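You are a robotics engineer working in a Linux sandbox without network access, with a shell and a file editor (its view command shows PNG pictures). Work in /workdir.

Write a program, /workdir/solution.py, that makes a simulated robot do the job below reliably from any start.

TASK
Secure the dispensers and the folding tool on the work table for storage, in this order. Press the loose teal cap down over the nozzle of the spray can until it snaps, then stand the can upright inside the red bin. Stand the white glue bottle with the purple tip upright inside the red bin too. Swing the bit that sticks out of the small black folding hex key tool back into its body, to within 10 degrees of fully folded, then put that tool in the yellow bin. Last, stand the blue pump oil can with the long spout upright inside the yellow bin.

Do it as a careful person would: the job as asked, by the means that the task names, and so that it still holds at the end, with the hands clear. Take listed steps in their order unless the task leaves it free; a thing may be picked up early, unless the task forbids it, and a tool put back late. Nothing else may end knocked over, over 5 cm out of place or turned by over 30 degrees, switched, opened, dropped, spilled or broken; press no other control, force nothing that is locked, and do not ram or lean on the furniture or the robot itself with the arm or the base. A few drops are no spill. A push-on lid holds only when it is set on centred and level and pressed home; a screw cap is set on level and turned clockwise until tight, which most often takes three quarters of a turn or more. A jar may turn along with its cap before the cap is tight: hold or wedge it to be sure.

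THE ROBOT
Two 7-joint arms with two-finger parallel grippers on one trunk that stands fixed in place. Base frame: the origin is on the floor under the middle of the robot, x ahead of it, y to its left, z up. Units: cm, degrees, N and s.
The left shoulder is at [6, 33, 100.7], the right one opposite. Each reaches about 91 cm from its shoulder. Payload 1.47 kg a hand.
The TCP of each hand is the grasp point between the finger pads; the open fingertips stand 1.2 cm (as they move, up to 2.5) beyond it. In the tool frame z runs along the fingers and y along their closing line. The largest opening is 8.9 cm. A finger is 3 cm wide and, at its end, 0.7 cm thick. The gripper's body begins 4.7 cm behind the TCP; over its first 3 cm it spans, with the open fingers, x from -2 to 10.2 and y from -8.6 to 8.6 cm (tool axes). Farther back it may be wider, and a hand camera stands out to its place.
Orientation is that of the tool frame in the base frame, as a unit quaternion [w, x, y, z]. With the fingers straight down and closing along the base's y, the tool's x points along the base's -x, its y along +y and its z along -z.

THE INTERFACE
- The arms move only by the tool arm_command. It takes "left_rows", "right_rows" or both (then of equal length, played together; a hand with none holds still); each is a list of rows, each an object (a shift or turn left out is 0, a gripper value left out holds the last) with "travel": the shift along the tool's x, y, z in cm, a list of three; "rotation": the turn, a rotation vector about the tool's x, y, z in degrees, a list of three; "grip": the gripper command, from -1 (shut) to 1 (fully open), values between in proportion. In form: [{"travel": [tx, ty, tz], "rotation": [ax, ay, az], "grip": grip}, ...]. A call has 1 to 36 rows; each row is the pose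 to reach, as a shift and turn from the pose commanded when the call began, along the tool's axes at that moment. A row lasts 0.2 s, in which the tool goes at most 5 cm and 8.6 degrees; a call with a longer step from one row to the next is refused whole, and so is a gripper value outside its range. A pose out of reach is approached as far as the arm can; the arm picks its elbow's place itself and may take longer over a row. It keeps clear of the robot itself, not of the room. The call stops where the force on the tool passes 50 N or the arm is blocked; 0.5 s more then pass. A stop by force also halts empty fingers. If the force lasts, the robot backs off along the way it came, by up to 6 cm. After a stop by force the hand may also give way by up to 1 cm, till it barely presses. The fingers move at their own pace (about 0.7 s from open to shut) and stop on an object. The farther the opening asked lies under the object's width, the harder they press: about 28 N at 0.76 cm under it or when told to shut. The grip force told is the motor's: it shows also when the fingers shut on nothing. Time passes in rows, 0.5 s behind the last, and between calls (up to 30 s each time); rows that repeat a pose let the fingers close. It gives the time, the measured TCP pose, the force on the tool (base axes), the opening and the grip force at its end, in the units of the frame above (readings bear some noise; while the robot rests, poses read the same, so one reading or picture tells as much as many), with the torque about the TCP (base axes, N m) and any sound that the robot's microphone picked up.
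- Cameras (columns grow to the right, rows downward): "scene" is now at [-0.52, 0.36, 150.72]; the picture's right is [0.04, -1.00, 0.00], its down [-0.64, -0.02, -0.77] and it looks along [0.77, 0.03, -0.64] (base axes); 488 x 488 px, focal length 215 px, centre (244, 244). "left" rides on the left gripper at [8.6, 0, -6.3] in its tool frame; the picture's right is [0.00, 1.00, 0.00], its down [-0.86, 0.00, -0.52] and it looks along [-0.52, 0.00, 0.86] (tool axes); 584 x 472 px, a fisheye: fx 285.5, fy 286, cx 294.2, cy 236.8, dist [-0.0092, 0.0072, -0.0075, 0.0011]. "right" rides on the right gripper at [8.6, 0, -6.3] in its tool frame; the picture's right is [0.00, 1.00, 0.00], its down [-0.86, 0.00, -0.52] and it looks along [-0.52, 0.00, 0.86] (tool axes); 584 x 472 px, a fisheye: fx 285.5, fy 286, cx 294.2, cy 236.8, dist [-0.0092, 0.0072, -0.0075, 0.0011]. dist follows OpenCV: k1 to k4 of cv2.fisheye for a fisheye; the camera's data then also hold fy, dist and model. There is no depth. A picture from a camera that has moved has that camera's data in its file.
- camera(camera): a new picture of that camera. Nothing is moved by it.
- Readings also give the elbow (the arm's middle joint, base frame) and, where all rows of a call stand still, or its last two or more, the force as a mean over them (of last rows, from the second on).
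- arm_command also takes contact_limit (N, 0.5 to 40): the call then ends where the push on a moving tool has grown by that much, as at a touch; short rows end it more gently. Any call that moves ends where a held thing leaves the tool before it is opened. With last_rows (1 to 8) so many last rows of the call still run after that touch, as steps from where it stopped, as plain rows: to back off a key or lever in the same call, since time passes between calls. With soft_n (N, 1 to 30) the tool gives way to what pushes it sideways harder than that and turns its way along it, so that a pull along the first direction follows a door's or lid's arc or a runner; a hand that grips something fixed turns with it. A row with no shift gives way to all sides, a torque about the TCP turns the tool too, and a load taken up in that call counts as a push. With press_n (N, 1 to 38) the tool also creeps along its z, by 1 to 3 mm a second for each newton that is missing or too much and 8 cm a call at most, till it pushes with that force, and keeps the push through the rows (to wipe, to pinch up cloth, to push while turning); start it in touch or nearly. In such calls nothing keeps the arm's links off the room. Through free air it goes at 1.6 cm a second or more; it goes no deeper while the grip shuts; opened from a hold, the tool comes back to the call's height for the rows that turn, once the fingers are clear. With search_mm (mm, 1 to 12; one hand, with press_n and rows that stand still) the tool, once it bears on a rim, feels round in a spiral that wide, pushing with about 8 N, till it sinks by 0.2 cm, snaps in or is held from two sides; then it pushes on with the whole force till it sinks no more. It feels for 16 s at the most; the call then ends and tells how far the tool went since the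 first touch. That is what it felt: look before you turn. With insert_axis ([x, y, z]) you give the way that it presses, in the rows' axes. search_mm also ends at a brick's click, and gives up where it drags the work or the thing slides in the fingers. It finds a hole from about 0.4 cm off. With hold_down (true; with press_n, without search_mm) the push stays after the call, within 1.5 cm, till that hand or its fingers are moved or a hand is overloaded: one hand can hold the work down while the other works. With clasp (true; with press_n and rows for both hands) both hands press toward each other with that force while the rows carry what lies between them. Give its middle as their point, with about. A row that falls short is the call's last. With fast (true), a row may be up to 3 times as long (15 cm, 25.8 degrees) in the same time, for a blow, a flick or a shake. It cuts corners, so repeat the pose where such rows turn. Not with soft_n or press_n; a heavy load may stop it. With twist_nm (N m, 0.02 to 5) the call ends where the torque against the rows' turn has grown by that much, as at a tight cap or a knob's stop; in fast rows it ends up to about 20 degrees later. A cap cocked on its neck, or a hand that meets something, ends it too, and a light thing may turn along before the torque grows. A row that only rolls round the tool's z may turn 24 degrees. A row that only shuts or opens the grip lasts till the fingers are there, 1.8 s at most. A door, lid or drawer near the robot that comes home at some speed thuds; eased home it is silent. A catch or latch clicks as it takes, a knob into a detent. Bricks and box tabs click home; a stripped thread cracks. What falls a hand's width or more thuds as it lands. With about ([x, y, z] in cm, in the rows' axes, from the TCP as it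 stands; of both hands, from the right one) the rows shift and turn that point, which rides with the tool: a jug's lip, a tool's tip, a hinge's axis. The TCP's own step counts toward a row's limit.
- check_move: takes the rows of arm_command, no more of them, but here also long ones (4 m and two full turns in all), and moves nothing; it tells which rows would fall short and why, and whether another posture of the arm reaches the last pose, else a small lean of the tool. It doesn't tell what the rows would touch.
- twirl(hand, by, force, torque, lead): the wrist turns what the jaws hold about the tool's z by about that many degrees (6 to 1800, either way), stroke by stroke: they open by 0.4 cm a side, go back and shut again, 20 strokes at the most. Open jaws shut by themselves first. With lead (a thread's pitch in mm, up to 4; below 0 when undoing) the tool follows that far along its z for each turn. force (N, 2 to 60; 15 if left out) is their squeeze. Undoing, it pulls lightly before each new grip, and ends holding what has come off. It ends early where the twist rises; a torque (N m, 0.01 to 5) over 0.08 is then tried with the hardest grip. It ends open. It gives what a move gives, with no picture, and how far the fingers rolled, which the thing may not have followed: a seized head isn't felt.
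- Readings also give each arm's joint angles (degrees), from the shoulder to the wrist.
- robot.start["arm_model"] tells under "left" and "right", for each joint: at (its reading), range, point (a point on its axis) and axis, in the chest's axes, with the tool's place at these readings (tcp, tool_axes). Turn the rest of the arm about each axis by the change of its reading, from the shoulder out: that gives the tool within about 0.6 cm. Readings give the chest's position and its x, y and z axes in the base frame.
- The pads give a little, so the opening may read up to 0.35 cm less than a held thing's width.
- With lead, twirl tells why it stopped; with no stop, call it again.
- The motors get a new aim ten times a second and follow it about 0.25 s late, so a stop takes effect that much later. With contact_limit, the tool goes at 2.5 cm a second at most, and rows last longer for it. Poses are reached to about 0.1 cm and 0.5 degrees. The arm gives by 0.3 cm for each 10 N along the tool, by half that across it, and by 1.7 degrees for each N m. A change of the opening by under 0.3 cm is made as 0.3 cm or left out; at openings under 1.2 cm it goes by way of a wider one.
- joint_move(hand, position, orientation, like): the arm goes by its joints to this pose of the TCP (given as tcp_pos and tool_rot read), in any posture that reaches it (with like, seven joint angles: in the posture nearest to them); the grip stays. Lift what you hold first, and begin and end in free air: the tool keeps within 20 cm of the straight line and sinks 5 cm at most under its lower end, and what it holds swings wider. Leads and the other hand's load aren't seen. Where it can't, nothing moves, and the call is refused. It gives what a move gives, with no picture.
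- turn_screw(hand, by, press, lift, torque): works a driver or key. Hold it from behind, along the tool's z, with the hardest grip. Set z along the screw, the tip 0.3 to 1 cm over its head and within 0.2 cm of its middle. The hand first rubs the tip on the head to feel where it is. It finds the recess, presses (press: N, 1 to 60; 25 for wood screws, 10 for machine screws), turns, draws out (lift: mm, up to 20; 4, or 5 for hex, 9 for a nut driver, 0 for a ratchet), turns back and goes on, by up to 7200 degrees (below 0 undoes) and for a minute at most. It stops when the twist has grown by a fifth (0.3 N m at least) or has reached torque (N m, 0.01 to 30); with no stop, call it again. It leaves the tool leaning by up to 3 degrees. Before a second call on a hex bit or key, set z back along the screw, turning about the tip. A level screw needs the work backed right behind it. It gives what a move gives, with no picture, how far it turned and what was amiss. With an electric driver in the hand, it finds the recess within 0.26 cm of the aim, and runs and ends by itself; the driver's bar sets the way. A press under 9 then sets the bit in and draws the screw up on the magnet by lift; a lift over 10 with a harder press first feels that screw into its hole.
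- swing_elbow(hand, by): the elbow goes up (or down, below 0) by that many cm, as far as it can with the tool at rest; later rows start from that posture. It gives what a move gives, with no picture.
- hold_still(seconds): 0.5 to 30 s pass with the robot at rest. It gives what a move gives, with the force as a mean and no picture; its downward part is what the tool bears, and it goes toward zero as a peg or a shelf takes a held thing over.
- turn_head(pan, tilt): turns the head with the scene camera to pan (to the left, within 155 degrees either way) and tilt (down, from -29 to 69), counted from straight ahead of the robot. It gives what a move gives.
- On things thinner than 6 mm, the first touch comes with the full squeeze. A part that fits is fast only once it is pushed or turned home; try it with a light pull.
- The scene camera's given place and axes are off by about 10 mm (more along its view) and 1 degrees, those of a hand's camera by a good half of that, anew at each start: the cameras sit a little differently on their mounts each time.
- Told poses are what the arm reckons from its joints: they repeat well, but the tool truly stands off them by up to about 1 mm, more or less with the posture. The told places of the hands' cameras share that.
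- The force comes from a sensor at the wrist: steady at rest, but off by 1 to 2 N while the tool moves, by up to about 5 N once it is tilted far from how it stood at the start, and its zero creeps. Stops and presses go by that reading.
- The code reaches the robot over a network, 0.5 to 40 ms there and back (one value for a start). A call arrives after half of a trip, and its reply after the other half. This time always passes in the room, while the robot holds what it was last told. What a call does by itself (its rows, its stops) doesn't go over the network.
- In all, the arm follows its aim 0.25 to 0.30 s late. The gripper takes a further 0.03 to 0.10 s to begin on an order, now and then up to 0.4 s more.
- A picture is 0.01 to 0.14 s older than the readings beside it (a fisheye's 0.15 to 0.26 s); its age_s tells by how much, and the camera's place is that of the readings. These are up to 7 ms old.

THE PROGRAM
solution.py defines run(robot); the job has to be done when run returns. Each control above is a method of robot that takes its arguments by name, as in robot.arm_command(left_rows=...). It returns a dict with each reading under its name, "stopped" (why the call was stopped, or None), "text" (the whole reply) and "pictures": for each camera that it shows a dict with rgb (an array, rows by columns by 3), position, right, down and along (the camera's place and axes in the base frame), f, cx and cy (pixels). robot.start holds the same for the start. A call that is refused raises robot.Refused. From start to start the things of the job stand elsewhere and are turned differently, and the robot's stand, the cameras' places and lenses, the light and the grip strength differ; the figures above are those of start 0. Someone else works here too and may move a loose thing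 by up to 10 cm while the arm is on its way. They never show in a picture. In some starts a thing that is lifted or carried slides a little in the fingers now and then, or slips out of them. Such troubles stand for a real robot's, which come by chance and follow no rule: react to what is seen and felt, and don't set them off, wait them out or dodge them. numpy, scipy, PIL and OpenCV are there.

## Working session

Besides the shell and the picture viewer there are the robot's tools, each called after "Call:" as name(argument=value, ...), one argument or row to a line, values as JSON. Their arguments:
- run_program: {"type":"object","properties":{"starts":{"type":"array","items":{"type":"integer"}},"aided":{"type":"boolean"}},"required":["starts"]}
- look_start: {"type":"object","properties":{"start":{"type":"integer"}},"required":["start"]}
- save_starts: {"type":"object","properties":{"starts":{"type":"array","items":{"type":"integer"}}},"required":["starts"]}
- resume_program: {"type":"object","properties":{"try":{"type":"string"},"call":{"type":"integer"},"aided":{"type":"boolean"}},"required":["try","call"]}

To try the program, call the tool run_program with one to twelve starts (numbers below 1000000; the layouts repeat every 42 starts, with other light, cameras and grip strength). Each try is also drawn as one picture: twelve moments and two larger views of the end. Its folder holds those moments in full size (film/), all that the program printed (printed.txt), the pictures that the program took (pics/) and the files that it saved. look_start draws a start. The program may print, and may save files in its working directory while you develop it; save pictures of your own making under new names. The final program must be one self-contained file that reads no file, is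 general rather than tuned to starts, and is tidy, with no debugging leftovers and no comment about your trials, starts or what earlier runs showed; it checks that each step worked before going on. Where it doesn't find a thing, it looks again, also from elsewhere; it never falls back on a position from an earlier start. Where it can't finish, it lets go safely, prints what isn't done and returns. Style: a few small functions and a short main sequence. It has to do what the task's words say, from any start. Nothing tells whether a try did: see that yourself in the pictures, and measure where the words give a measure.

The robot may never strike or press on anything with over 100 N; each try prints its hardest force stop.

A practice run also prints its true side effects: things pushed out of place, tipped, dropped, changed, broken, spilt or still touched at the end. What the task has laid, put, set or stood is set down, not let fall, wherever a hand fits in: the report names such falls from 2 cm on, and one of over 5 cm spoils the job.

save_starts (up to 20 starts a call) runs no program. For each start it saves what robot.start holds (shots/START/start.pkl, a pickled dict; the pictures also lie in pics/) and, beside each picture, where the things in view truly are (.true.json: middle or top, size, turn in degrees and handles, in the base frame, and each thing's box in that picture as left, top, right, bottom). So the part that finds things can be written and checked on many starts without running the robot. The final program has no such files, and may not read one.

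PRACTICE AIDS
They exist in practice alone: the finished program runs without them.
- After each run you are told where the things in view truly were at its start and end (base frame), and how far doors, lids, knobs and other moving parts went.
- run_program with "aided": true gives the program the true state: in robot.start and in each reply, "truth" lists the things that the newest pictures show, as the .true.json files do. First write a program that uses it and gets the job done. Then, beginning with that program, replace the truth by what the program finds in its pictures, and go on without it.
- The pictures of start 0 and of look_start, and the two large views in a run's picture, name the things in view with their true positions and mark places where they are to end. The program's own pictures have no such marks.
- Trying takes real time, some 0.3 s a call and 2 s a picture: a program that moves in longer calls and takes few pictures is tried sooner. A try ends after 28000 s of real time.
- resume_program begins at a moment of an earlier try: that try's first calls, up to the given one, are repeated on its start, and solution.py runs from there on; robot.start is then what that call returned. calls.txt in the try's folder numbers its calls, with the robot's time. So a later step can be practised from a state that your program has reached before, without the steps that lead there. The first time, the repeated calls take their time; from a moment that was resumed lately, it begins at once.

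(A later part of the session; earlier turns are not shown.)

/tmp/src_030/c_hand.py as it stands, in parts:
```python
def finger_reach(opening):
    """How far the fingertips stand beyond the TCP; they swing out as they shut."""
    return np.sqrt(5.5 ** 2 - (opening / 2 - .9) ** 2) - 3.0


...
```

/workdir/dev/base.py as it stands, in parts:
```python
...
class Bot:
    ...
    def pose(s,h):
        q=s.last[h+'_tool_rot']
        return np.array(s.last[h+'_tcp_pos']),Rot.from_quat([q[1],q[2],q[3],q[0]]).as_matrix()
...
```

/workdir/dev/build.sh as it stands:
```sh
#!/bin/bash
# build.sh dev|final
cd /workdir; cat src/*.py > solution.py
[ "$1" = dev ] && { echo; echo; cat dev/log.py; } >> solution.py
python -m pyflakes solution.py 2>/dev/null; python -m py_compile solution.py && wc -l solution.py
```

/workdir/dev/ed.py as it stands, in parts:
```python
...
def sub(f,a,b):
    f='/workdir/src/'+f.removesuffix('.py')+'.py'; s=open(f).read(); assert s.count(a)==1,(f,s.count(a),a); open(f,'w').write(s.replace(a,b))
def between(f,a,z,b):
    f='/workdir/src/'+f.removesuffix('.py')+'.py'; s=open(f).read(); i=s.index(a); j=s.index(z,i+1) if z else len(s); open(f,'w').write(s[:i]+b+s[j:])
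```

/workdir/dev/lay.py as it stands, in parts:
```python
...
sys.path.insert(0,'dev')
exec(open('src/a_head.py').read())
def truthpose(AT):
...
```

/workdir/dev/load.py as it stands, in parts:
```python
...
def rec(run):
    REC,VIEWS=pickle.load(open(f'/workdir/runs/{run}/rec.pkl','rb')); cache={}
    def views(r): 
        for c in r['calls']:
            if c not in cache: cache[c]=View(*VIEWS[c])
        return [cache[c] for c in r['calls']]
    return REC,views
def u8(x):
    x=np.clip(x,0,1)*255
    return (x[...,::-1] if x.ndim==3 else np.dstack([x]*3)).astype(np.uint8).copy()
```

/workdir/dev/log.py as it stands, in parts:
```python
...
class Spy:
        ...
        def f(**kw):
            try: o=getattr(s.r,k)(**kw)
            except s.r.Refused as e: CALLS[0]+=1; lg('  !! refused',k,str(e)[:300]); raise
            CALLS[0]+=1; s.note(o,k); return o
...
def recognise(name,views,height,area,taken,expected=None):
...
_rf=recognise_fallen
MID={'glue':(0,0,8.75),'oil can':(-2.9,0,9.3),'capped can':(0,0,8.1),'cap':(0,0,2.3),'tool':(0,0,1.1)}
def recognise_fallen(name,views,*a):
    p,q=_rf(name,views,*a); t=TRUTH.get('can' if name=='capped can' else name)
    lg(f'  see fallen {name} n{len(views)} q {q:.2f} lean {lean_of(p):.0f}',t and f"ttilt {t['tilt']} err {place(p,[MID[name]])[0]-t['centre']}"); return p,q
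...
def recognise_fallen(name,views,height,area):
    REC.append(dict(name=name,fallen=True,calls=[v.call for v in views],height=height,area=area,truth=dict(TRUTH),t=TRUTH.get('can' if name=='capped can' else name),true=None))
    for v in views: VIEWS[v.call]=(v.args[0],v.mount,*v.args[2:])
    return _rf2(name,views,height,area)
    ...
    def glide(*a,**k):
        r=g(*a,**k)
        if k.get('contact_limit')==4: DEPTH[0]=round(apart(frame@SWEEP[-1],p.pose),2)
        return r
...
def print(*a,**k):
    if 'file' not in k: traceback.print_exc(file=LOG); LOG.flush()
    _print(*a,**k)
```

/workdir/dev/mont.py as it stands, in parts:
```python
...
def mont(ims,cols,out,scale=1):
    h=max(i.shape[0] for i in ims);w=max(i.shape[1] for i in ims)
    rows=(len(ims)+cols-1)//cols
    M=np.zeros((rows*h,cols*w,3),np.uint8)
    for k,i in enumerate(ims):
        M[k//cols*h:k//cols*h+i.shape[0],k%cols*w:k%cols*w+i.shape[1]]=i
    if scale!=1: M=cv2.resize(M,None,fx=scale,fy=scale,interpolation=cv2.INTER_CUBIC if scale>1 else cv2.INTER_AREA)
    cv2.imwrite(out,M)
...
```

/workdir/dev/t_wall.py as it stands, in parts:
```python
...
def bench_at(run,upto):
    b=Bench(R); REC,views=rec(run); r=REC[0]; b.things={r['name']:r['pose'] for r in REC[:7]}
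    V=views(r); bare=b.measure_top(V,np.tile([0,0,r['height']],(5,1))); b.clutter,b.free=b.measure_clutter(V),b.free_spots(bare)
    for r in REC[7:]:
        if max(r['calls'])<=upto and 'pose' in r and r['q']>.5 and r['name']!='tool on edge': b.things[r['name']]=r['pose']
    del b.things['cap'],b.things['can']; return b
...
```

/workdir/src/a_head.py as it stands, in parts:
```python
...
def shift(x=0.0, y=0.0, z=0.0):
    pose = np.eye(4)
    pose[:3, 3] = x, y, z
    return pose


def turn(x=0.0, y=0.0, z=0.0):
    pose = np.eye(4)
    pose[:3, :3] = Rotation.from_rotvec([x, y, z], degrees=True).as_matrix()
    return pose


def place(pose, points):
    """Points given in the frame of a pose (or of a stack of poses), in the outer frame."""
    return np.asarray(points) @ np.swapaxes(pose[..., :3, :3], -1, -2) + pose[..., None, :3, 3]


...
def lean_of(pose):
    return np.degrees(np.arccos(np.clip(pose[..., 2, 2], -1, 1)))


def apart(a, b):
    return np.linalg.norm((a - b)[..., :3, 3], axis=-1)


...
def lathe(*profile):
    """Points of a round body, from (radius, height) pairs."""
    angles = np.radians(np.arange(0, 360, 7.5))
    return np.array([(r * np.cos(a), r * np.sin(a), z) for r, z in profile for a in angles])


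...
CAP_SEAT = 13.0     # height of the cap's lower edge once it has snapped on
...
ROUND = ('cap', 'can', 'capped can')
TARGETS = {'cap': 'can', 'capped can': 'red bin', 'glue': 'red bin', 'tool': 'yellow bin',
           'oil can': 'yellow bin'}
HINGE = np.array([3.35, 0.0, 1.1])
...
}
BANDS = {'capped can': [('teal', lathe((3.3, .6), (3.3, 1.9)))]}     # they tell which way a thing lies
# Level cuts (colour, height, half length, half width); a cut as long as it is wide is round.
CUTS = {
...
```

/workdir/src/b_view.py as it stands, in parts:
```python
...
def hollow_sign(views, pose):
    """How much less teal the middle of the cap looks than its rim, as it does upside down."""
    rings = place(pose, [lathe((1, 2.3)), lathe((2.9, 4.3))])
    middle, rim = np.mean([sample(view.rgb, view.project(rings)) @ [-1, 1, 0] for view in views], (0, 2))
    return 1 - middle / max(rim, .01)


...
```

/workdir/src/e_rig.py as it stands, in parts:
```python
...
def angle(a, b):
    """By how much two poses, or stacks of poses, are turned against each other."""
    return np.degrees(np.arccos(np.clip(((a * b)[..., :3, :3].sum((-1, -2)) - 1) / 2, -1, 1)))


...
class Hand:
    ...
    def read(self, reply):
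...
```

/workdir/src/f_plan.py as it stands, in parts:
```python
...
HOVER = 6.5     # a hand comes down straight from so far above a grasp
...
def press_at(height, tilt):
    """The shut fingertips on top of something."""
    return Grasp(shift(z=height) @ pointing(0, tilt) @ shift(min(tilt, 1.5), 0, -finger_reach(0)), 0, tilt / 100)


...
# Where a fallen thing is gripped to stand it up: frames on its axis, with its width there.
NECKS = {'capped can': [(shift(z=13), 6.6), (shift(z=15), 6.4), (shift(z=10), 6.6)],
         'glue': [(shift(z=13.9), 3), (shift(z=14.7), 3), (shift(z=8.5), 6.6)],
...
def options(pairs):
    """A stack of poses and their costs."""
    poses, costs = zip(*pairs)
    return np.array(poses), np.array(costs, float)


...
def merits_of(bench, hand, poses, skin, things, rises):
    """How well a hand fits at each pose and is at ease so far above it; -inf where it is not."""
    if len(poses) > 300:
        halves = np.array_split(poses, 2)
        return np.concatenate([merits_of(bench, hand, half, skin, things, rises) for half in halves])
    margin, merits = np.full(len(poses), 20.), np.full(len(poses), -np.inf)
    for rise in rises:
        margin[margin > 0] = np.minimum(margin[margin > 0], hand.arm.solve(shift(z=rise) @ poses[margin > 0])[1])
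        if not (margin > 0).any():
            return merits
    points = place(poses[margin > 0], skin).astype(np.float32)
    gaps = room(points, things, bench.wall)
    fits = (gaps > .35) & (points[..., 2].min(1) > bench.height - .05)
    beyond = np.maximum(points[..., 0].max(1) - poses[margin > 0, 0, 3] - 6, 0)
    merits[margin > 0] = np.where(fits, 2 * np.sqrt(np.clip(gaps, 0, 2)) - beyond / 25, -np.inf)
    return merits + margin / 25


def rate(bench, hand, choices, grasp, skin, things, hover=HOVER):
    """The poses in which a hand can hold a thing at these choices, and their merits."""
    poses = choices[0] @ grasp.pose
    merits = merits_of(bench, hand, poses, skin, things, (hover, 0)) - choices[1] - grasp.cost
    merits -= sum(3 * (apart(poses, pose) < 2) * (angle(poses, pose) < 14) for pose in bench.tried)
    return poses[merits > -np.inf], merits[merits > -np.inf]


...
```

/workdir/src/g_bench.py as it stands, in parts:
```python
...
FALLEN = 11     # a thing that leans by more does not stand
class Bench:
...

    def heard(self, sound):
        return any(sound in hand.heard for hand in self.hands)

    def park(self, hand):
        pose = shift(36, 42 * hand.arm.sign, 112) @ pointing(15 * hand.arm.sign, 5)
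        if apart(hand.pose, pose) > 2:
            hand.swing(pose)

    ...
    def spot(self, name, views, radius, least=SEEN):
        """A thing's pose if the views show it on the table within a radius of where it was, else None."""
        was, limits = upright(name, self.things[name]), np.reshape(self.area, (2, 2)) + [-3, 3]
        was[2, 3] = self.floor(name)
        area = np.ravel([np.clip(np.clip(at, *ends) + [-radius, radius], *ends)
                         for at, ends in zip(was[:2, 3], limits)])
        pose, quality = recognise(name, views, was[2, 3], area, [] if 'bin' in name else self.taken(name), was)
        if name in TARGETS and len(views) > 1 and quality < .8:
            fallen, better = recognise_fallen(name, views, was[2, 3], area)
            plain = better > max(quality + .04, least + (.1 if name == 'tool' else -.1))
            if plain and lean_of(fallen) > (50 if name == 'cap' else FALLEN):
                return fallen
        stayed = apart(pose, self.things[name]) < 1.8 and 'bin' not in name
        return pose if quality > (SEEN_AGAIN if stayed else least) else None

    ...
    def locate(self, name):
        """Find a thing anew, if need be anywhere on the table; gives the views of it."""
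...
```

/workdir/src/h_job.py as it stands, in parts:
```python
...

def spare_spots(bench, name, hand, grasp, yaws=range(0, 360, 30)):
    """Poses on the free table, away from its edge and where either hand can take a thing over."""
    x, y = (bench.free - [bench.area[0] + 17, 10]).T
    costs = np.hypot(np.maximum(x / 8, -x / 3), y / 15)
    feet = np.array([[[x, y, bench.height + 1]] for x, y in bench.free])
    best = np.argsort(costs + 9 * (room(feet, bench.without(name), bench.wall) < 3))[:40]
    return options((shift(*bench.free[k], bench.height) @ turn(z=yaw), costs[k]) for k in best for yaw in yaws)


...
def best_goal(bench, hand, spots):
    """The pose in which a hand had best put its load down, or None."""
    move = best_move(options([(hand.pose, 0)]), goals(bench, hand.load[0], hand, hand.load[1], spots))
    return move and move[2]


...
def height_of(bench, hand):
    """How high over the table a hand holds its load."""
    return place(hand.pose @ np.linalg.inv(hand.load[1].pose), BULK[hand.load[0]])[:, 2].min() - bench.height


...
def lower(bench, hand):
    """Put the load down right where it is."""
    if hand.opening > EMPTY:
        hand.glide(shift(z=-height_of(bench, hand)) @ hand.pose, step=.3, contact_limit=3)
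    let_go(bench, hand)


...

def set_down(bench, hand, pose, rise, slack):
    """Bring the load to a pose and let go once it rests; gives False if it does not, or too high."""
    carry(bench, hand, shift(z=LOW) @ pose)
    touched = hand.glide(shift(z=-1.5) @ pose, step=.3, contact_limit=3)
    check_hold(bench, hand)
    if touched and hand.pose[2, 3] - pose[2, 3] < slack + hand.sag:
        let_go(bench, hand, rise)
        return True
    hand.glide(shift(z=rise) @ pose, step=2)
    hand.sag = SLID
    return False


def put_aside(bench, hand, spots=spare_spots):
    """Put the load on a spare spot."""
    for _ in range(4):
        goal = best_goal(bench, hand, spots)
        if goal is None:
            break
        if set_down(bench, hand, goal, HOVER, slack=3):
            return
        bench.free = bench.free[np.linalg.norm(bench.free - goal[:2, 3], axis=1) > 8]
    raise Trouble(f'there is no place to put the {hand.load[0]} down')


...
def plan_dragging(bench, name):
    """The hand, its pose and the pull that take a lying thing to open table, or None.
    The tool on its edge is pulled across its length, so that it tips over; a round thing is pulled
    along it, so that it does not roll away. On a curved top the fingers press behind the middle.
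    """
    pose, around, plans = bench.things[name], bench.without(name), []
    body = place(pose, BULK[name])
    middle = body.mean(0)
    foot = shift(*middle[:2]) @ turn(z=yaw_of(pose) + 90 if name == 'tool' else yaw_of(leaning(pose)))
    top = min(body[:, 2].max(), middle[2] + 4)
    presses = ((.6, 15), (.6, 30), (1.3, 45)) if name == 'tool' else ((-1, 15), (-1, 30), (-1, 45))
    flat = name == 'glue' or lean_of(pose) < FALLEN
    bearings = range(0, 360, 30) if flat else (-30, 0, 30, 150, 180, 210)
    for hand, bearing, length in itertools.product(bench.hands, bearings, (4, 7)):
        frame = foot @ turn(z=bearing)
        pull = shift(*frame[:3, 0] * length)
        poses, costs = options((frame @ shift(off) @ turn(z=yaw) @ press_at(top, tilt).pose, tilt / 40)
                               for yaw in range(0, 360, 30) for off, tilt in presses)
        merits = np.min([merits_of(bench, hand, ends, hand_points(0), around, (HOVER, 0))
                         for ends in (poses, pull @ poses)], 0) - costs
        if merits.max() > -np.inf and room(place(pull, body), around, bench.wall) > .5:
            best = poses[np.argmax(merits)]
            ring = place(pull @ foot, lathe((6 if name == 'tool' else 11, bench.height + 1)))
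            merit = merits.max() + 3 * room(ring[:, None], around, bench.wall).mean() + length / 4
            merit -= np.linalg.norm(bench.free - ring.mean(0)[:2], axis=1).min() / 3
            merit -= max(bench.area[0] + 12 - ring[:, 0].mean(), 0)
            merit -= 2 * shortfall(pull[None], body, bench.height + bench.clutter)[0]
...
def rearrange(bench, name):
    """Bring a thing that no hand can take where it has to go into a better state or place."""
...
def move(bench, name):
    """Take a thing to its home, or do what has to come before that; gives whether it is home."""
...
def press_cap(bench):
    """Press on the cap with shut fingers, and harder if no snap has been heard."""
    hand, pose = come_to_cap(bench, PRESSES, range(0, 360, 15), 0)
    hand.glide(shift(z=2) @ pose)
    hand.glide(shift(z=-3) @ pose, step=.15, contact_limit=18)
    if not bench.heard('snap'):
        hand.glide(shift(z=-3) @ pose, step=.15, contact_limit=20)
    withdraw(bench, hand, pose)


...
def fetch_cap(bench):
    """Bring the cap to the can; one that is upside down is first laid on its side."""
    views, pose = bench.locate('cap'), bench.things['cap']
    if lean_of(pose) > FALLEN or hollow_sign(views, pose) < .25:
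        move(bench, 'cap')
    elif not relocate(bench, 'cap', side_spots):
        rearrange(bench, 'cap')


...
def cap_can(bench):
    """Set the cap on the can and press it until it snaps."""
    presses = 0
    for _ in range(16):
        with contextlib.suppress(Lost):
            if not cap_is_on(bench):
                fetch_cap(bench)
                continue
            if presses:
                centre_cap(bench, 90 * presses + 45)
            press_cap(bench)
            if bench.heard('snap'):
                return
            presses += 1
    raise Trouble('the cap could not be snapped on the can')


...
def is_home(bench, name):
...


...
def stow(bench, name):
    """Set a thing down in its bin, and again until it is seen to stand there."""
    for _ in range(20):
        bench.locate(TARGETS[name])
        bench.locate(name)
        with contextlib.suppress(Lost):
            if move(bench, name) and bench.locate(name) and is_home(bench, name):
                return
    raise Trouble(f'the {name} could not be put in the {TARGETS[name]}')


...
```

View /tmp/a.png

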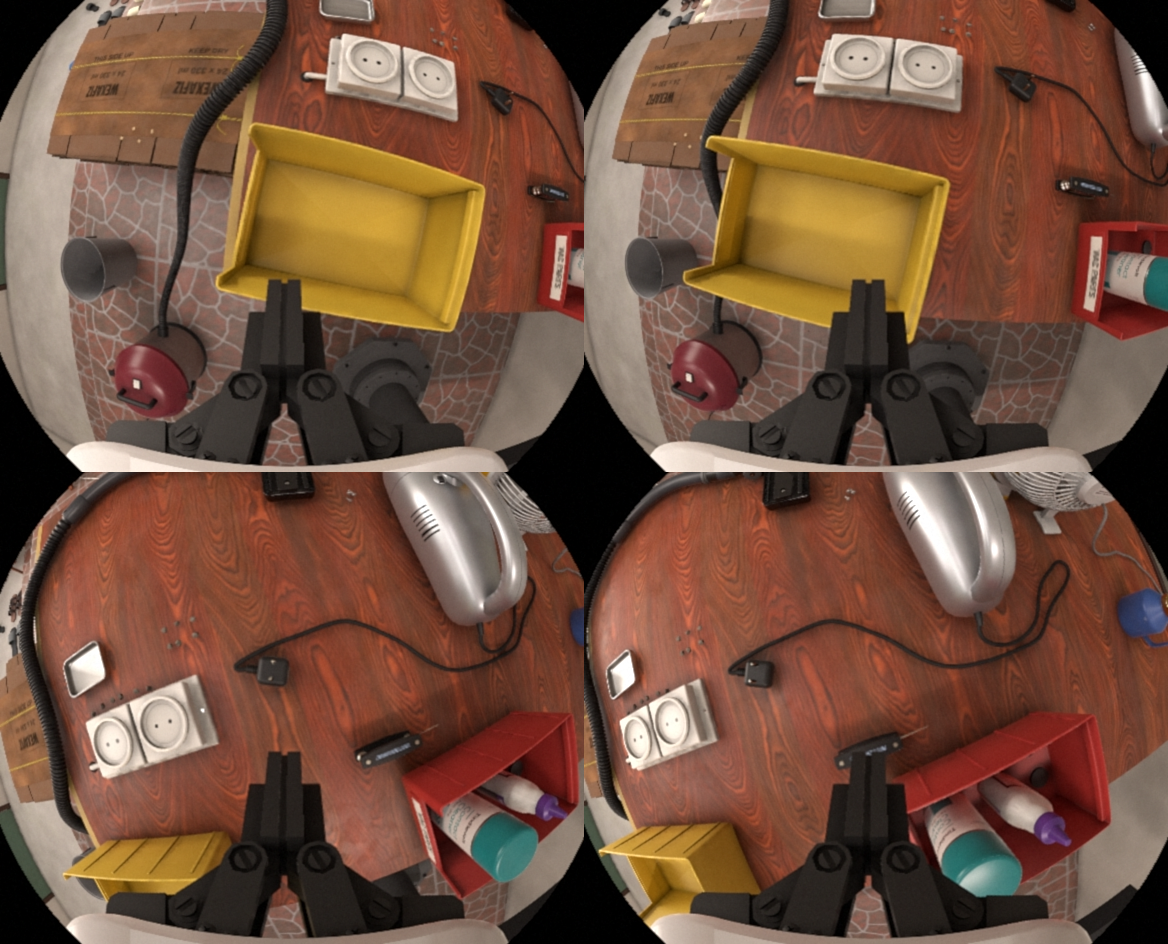

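View /tmp/b.png

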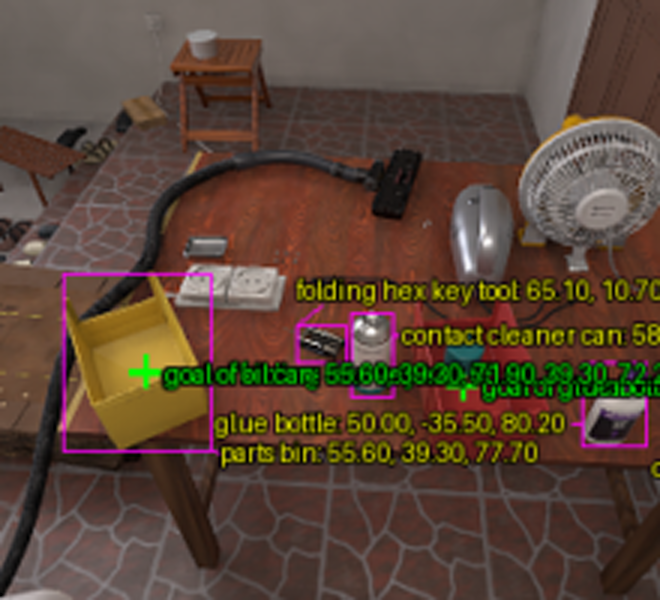

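```bash
cd /workdir && grep -c "set_down False" runs/0[3-5]*/log.txt | grep -v ":0" | tr '\n' ' '; echo; grep -A8 " pop" runs/021_start7/log.txt | cut -c1-170; ls runs/021_start7/; cat dev/mkstate.py dev/withstate.sh dev/res_tool.py; cat > /tmp/t3.py <<'E'
__name__='x'
exec(open('/workdir/dev/t_wall.py').read())
b=bench_at('053_start175',238)
b.things['tool']=shift(75.97,4.42,b.height)@turn(z=-90)@shift(0,1.1,2.05)@turn(x=90)
for k in range(3):
    h,p,pull=plan_dragging(b,'tool'); b.tried.append(pull@p)
    print(h.side,p[:3,3],'dir',p[:3,2],'pull',pull[:2,3],'tip',place(p,[(-1.5,0,finger_reach(0))])[0])
E
python3 /tmp/t3.py
```

```text
runs/032_start30/log.txt:1 runs/041_start69/log.txt:3 runs/047_start111/log.txt:1 runs/049_start138/log.txt:1 runs/053_start169/log.txt:1 
[143 209s]   !! arm_command stopped in row 6 (left hand): the held thing left the tool;  pop, thud
[143 209s]   hold capped can l w 0.0 F [ 0.  -0.8 -0.3] z 11.24
[144 210s]   !! hold_still None thud
[146 213s] carry raised Lost('the capped can is not in the fingers')
[146 213s] put_home raised Lost('the capped can is not in the fingers')
[153 222s]   see red bin n2 q 0.88 [ 66.86 -10.37  71.61] face 0.65/0.00 yaw 84 tilt 0 moved 2.6 err [-0.04  0.13] -0.0 ttilt 0
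[160 231s]   see capped can n2 q 0.23 [65.91 10.52 71.61]  moved 5.0 err [-4.39  1.82] ttilt 90
[166 236s]   see capped can n2 q 0.21 [66.25 11.61 71.61]  moved 5.7 err [-4.05  2.91] ttilt 90
[198 270s]   see capped can n10 q 0.26 [139.27  23.39  71.61]  moved 79.4 err [68.97 14.69] ttilt 90
calls.txt
film
film.png
log.txt
printed.txt
rec.pkl
solution.py
# mkstate.py RUN : pickle the bench after the survey of a run, with the mounts
exec(open('/workdir/dev/load.py').read())
import sys
class R: start=pickle.load(open('/workdir/shots/1/start.pkl','rb'))
run=sys.argv[1]; b=Bench(R); REC,views=rec(run); r=REC[0]; b.height=H=r['height']; b.area=r['area']; b.wall=b.area[2]-7; b.things={r['name']:r['pose'] for r in REC[:7]}
V=views(r); x,y=GRID.transpose(2,0,1); b.clutter,b.free=b.measure_clutter(V),b.free_spots(share(V,'wood',np.dstack([x,y,0*x+H]))>.35)
VW=pickle.load(open(f'/workdir/runs/{run}/rec.pkl','rb'))[1]; upto=int(sys.argv[2])
for r in REC[7:]:
    if max(r['calls'])<=upto and 'pose' in r and r['q']>.5 and r['name']!='tool on edge': b.things[r['name']]=r['pose']
pickle.dump(({k:v for k,v in vars(b).items() if k!='hands'},[VW[REC[0]['calls'][k]][1] for k in (0,-1)]),open('/workdir/dev/state.pkl','wb')); print({k:v[:3,3].round(1) for k,v in b.things.items()})
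#!/bin/bash
cd /workdir; dev/build.sh dev; python -c "print('\nSTATE=',repr(open('/workdir/dev/state.pkl','rb').read()))" >> solution.py; cat dev/$1 >> solution.py

def _run(robot):
    import pickle
    bench=Bench(robot); st,mounts=pickle.loads(STATE); vars(bench).update(st)
    for h,m in zip(bench.hands,mounts): h.mount=m
    for n in ('cap','can'): bench.things.pop(n,None)
    try:
        stow_tool(bench); stow(bench,'oil can')
    except Exception as e: print('Stopped',e)
    clear_hands(bench)
left [76.77  5.39 78.48] dir [ 0.35 -0.61 -0.71] pull [6.06 3.5 ] tip [77.1   4.83 75.7 ]
left [76.94  4.74 78.48] dir [ 0.35 -0.61 -0.71] pull [7. 0.] tip [77.27  4.18 75.7 ]
left [76.77  5.39 78.48] dir [ 0.35 -0.61 -0.71] pull [6.06 3.5 ] tip [77.1   4.83 75.7 ]
```

```bash
cd /workdir && python3 - <<'E'
exec(open('dev/ed.py').read())
# tried poses count against every kind of plan
sub('f_plan.py',"""    merits -= sum(3 * (apart(poses, pose) < 2) * (angle(poses, pose) < 14) for pose in bench.tried)
""","")
sub('f_plan.py',"""    return merits + margin / 25
""","""    return merits + margin / 25 - sum(3 * (apart(poses, pose) < 2) * (angle(poses, pose) < 14) for pose in bench.tried)
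""")
sub('h_job.py',"""    presses = ((.6, 15), (.6, 30), (1.3, 45)) if name == 'tool' else ((-1, 15), (-1, 30), (-1, 45))
""","""    off, past = (.3, 1) if name == 'tool' else (-1, 0)
    presses = [shift(past * reach) @ press_at(top, tilt).pose for tilt, reach in ((15, 0), (30, .3), (45, 1))]
""")
sub('h_job.py',"""        poses, costs = options((frame @ shift(off) @ turn(z=yaw) @ press_at(top, tilt).pose, tilt / 40)
                               for yaw in range(0, 360, 30) for off, tilt in presses)
""","""        poses, costs = options((frame @ shift(off) @ turn(z=yaw) @ press, (180 - lean_of(press)) / 40)
                               for yaw in range(0, 360, 30) for press in presses)
""")
E
python3 /tmp/t3.py
cat > /tmp/t4.py <<'E'
exec(open('/workdir/dev/load.py').read())
REC,VW=pickle.load(open('/workdir/runs/021_start7/rec.pkl','rb'))
for r in REC[-5:]: print(r['name'],r['calls'],r['truth'].get('can'),r['truth'].get('cap'))
R,views=rec('021_start7')
V=views(REC[-3])+views(REC[-2]) if len(REC[-2]['calls'])==2 else views(REC[-3])
mont([u8(v.rgb) for v in V],2,'/tmp/a.png')
E
python3 /tmp/t4.py | cut -c1-600
```

```text
capped can [139] {'name': 'contact cleaner can', 'centre': [61.1, 8.9, 79.6], 'size': [6.6, 6.6, 16.2], 'yaw': -168.0, 'tilt': 0, 'foot_top_z': [71.5, 87.6]} {'name': 'lid', 'centre': [61.1, 8.9, 86.8], 'size': [6.6, 6.6, 4.6], 'yaw': 97.0, 'tilt': 0, 'foot_top_z': [84.5, 89.1]}
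red bin [150, 153] {'name': 'contact cleaner can', 'centre': [70.3, 8.7, 74.8], 'size': [6.6, 6.6, 16.2], 'yaw': 67.0, 'tilt': 90, 'foot_top_z': [70.3, 79.3]} {'name': 'lid', 'centre': [61.1, 8.9, 89.9], 'size': [6.6, 6.6, 4.6], 'yaw': 96.0, 'tilt': 0, 'foot_top_z': [87.6, 92.2]}
capped can [157, 160] {'name': 'contact cleaner can', 'centre': [70.3, 8.7, 74.8], 'size': [6.6, 6.6, 16.2], 'yaw': 67.0, 'tilt': 90, 'foot_top_z': [70.3, 79.3]} {'name': 'lid', 'centre': [61.1, 8.9, 89.9], 'size': [6.6, 6.6, 4.6], 'yaw': 96.0, 'tilt': 0, 'foot_top_z': [87.6, 92.2]}
capped can [163, 166] {'name': 'contact cleaner can', 'centre': [70.3, 8.7, 74.8], 'size': [6.6, 6.6, 16.2], 'yaw': 67.0, 'tilt': 90, 'foot_top_z': [70.3, 79.3]} {'name': 'lid', 'centre': [61.1, 8.9, 89.9], 'size': [6.6, 6.6, 4.6], 'yaw': 96.0, 'tilt': 0, 'foot_top_z': [87.6, 92.2]}
capped can [170, 173, 176, 179, 182, 186, 189, 192, 195, 198] {'name': 'contact cleaner can', 'centre': [70.3, 8.7, 74.8], 'size': [6.6, 6.6, 16.2], 'yaw': 67.0, 'tilt': 90, 'foot_top_z': [70.3, 79.3]} {'name': 'lid', 'centre': [61.1, 8.9, 89.9], 'size': [6.6, 6.6, 4.6], 'yaw': 96.0, 'tilt': 0, 'foot_top_z': [87.6, 92.2]}Traceback (most recent call last):
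  File "/tmp/t3.py", line 6, in <module>
    h,p,pull=plan_dragging(b,'tool'); b.tried.append(pull@p)
    ^^^^^^^^
TypeError: cannot unpack non-iterable NoneType object
```

View /tmp/a.png

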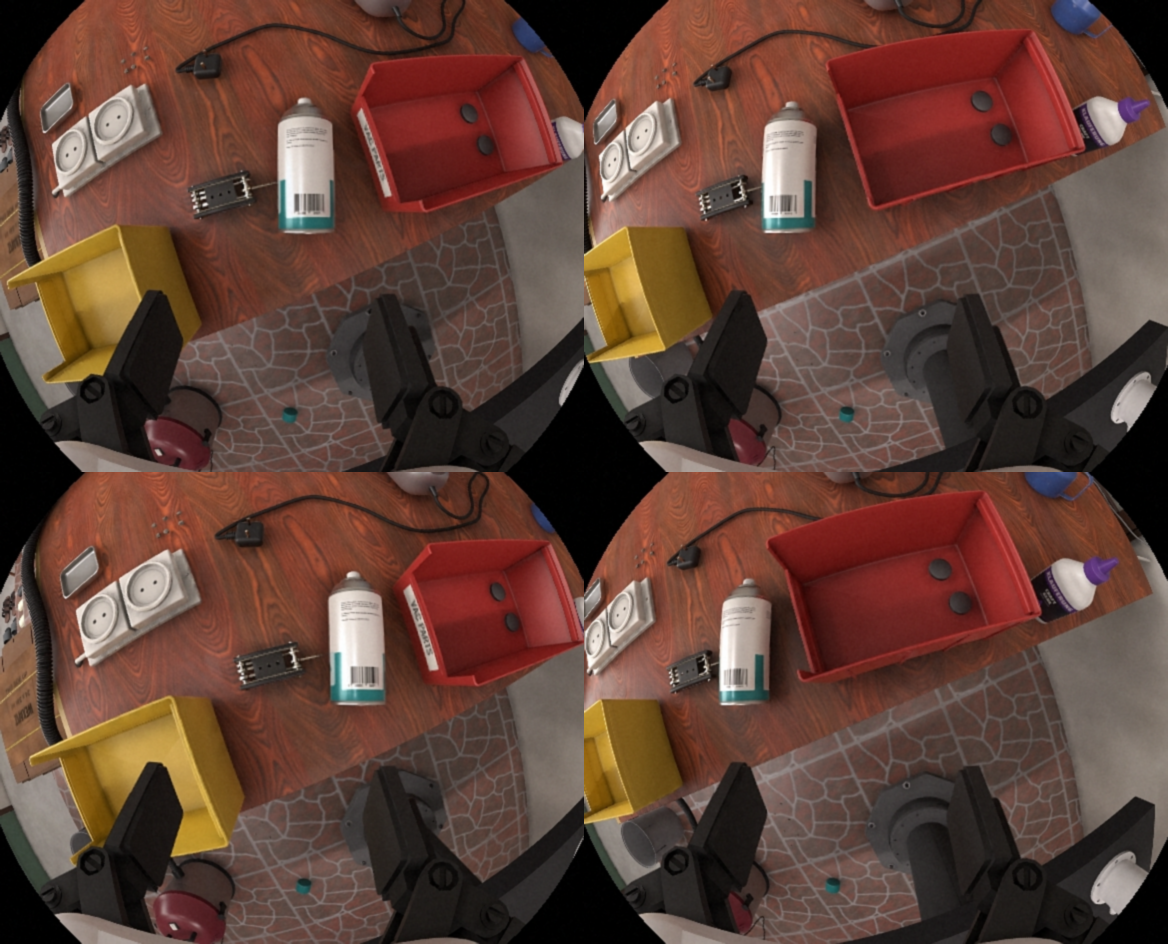

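```bash
cd /workdir && python3 - <<'E'
exec(open('dev/ed.py').read())
between('h_job.py',"    off, past = (.3, 1) if name == 'tool' else (-1, 0)\n","    flat = name == 'glue'","""    off, past, asides = (.3, 1, (0, -2.2, 2.2)) if name == 'tool' else (-1, 0, (0,))
    presses = [(shift(past * reach) @ press_at(top, tilt).pose, tilt / 40)
               for tilt, reach in ((15, 0), (30, .3), (45, 1))]
""")
between('h_job.py',"        frame = foot @ turn(z=bearing)\n","        merits = np.min([merits_of(bench, hand, ends","""        way = (foot @ turn(z=bearing))[:3, 0]
        pull = shift(*way * length)
        poses, costs = options((shift(*way * off) @ foot @ shift(0, aside) @ turn(z=yaw) @ press, cost + abs(aside) / 3)
                               for aside in asides for yaw in range(0, 360, 30) for press, cost in presses)
""")
# the can may drop out of its cap
sub('g_bench.py',"""    def heard(self, sound):
        return any(sound in hand.heard for hand in self.hands)
""","""    def heard(self, sound):
        return sum(hand.heard.count(sound) for hand in self.hands)

    def snapped(self):
        \"\"\"Whether the cap has been heard to snap on, and not to pop off again.\"\"\"
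        return self.heard('snap') > self.heard('pop')
""")
sub('g_bench.py',"""        if name in TARGETS and len(views) > 1 and quality < .8:
""","""        may_lie = name in TARGETS or name == 'can' and self.heard('pop')
        if may_lie and len(views) > 1 and quality < .8:
""")
sub('h_job.py',"    if not bench.heard('snap'):\n","    if not bench.snapped():\n")
sub('h_job.py',"            if bench.heard('snap'):\n","            if bench.snapped():\n")
sub('a_head.py',"""BANDS = {'capped can': [('teal', lathe((3.3, .6), (3.3, 1.9)))]}     # they tell which way a thing lies
""","""# Bands of colour that tell which way a thing lies.
BANDS = dict.fromkeys(('can', 'capped can'), [('teal', lathe((3.3, .6), (3.3, 1.9)))])
""")
sub('f_plan.py',"""NECKS = {'capped can':""","""NECKS = {'can': [(shift(z=11), 6.6), (shift(z=9), 6.6)],
         'capped can':""")
E
time python3 /tmp/t3.py
cat > /tmp/t4.py <<'E'
exec(open('/workdir/dev/load.py').read())
R,views=rec('021_start7')
H=R[0]['height']
A,B=views(R[-3]),views(R[-2])
for V,rad in ((A,15),(B,15),(A+B,25),(views(R[-1]),70)):
    area=(max(58,65-rad),min(115,65+rad),max(-65,8-rad),min(70,8+rad)); t=time.time()
    p,q=recognise('can',V,H,area,[],shift(65,8,H)); f,g=recognise_fallen('can',V,H,area)
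    print(len(V),'up',p[:3,3],round(q,2),'fallen',place(f,[(0,0,8.1)])[0],f[:3,2],round(g,2),round(time.time()-t))
E
python3 /tmp/t4.py
```

```text
left [76.4   6.23 78.48] dir [ 0.35 -0.61 -0.71] pull [6.06 3.5 ] tip [76.73  5.66 75.7 ]
left [76.4   5.93 78.48] dir [ 0.35 -0.61 -0.71] pull [ 6.06 -3.5 ] tip [76.73  5.36 75.7 ]
left [76.44  6.08 78.48] dir [ 0.35 -0.61 -0.71] pull [4. 0.] tip [76.77  5.51 75.7 ]
2 up [65.23  8.91 71.61] 0.28 fallen [70.22  8.91 74.65] [ 0.92 -0.38 -0.08] 0.8 3
2 up [66.15 11.36 71.61] 0.35 fallen [70.23  8.87 74.68] [ 0.92 -0.38  0.02] 0.8 3
4 up [65.25  8.96 71.61] 0.27 fallen [70.22  8.89 74.64] [ 0.92 -0.39  0.01] 0.83 5
10 up [ 92.02 -13.17  71.61] 0.4 fallen [70.19  8.75 74.67] [ 0.92 -0.39  0.04] 0.79 12
real	0m7.504s
user	0m9.859s
sys	0m0.213s
```

```bash
cd /workdir && python3 - <<'E'
exec(open('dev/ed.py').read())
sub('a_head.py',"""TARGETS = {'cap': 'can', 'capped can': 'red bin', 'glue': 'red bin', 'tool': 'yellow bin',
           'oil can': 'yellow bin'}""","""TARGETS = {'cap': 'can', 'can': 'red bin', 'capped can': 'red bin', 'glue': 'red bin', 'tool': 'yellow bin',
           'oil can': 'yellow bin'}""")
sub('g_bench.py',"may_lie = name in TARGETS or name == 'can' and self.heard('pop')","may_lie = self.heard('pop') if name == 'can' else name in TARGETS")
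sub('h_job.py',"def spare_spots(bench, name, hand, grasp, yaws=range(0, 360, 30)):","def spare_spots(bench, name, hand, grasp, yaws=range(0, 360, 30), most=40):")
sub('h_job.py',"bench.wall) < 3))[:40]","bench.wall) < 3))[:most]")
sub('h_job.py',"""def set_down(bench, hand, pose, rise, slack):""","""def set_down(bench, hand, pose, rise, slack, depth=1.5):""")
sub('h_job.py',"touched = hand.glide(shift(z=-1.5) @ pose, step=.3, contact_limit=3)","touched = hand.glide(shift(z=-depth) @ pose, step=.3, contact_limit=3)")
sub('h_job.py',"""    \"\"\"Put the load on a spare spot.\"\"\"
    for _ in range(4):
        goal = best_goal(bench, hand, spots)
        if goal is None:
            break
        if set_down(bench, hand, goal, HOVER, slack=3):
""","""    \"\"\"Put the load on a spare spot; it goes down by feel, as no more than the cap may be left of it.\"\"\"
    for _ in range(4):
        goal = best_goal(bench, hand, spots)
        if goal is None and (goal := best_goal(bench, hand, functools.partial(spare_spots, most=None))) is None:
            break
        if set_down(bench, hand, goal, HOVER, slack=3, depth=CAP_SEAT):
""")
sub('h_job.py',"hand.glide(shift(z=-height_of(bench, hand)) @ hand.pose, step=.3, contact_limit=3)","hand.glide(shift(z=bench.height - hand.pose[2, 3]) @ hand.pose, step=.3, contact_limit=3)")
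sub('h_job.py',"""    if lean_of(pose) > FALLEN or hollow_sign(views, pose) < .25:
""","""    if lean_of(bench.things['can']) > FALLEN:
        rearrange(bench, 'can')
    elif lean_of(pose) > FALLEN or hollow_sign(views, pose) < .25:
""")
sub('h_job.py',"""    for _ in range(20):
        bench.locate(TARGETS[name])
        bench.locate(name)
        with contextlib.suppress(Lost):
            if move(bench, name) and bench.locate(name) and is_home(bench, name):
""","""    for _ in range(20):
        if not bench.snapped():
            cap_can(bench)
        bench.locate(TARGETS[name])
        bench.locate(name)
        with contextlib.suppress(Lost):
            if move(bench, name) and bench.snapped() and bench.locate(name) and is_home(bench, name):
""")
E
sed -i "s/'capped can':(0,0,8.1),/'capped can':(0,0,8.1),'can':(0,0,8.1),/" dev/log.py
grep -n "def plan_dragging" -A36 src/h_job.py; awk 'length>120{print FILENAME": "FNR}' src/*.py; dev/build.sh dev
```

```text
291:def plan_dragging(bench, name):
292-    """The hand, its pose and the pull that take a lying thing to open table, or None.
293-
294-    The tool on its edge is pulled across its length, so that it tips over; a round thing is pulled
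295-    along it, so that it does not roll away. On a curved top the fingers press behind the middle.
296-    """
297-    pose, around, plans = bench.things[name], bench.without(name), []
298-    body = place(pose, BULK[name])
299-    middle = body.mean(0)
300-    foot = shift(*middle[:2]) @ turn(z=yaw_of(pose) + 90 if name == 'tool' else yaw_of(leaning(pose)))
301-    top = min(body[:, 2].max(), middle[2] + 4)
302-    off, past, asides = (.3, 1, (0, -2.2, 2.2)) if name == 'tool' else (-1, 0, (0,))
303-    presses = [(shift(past * reach) @ press_at(top, tilt).pose, tilt / 40)
304-               for tilt, reach in ((15, 0), (30, .3), (45, 1))]
305-    flat = name == 'glue' or lean_of(pose) < FALLEN
306-    bearings = range(0, 360, 30) if flat else (-30, 0, 30, 150, 180, 210)
307-    for hand, bearing, length in itertools.product(bench.hands, bearings, (4, 7)):
308-        way = (foot @ turn(z=bearing))[:3, 0]
309-        pull = shift(*way * length)
310-        poses, costs = options((shift(*way * off) @ foot @ shift(0, aside) @ turn(z=yaw) @ press, cost + abs(aside) / 3)
311-                               for aside in asides for yaw in range(0, 360, 30) for press, cost in presses)
312-        merits = np.min([merits_of(bench, hand, ends, hand_points(0), around, (HOVER, 0))
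313-                         for ends in (poses, pull @ poses)], 0) - costs
314-        if merits.max() > -np.inf and room(place(pull, body), around, bench.wall) > .5:
315-            best = poses[np.argmax(merits)]
316-            ring = place(pull @ foot, lathe((6 if name == 'tool' else 11, bench.height + 1)))
317-            merit = merits.max() + 3 * room(ring[:, None], around, bench.wall).mean() + length / 4
318-            merit -= np.linalg.norm(bench.free - ring.mean(0)[:2], axis=1).min() / 3
319-            merit -= max(bench.area[0] + 12 - ring[:, 0].mean(), 0)
320-            merit -= 2 * shortfall(pull[None], body, bench.height + bench.clutter)[0]
321-            merit -= sum(2 * (apart(pull @ best, end) < 4) for end in bench.tried)
322-            plans.append((merit, hand, best, pull))
323-    return best_of(plans)
324-
325-
326-def drag(bench, name, hand, pose, pull):
327-    """Draw a thing along with the shut fingertips on its top."""
1844 solution.py
```

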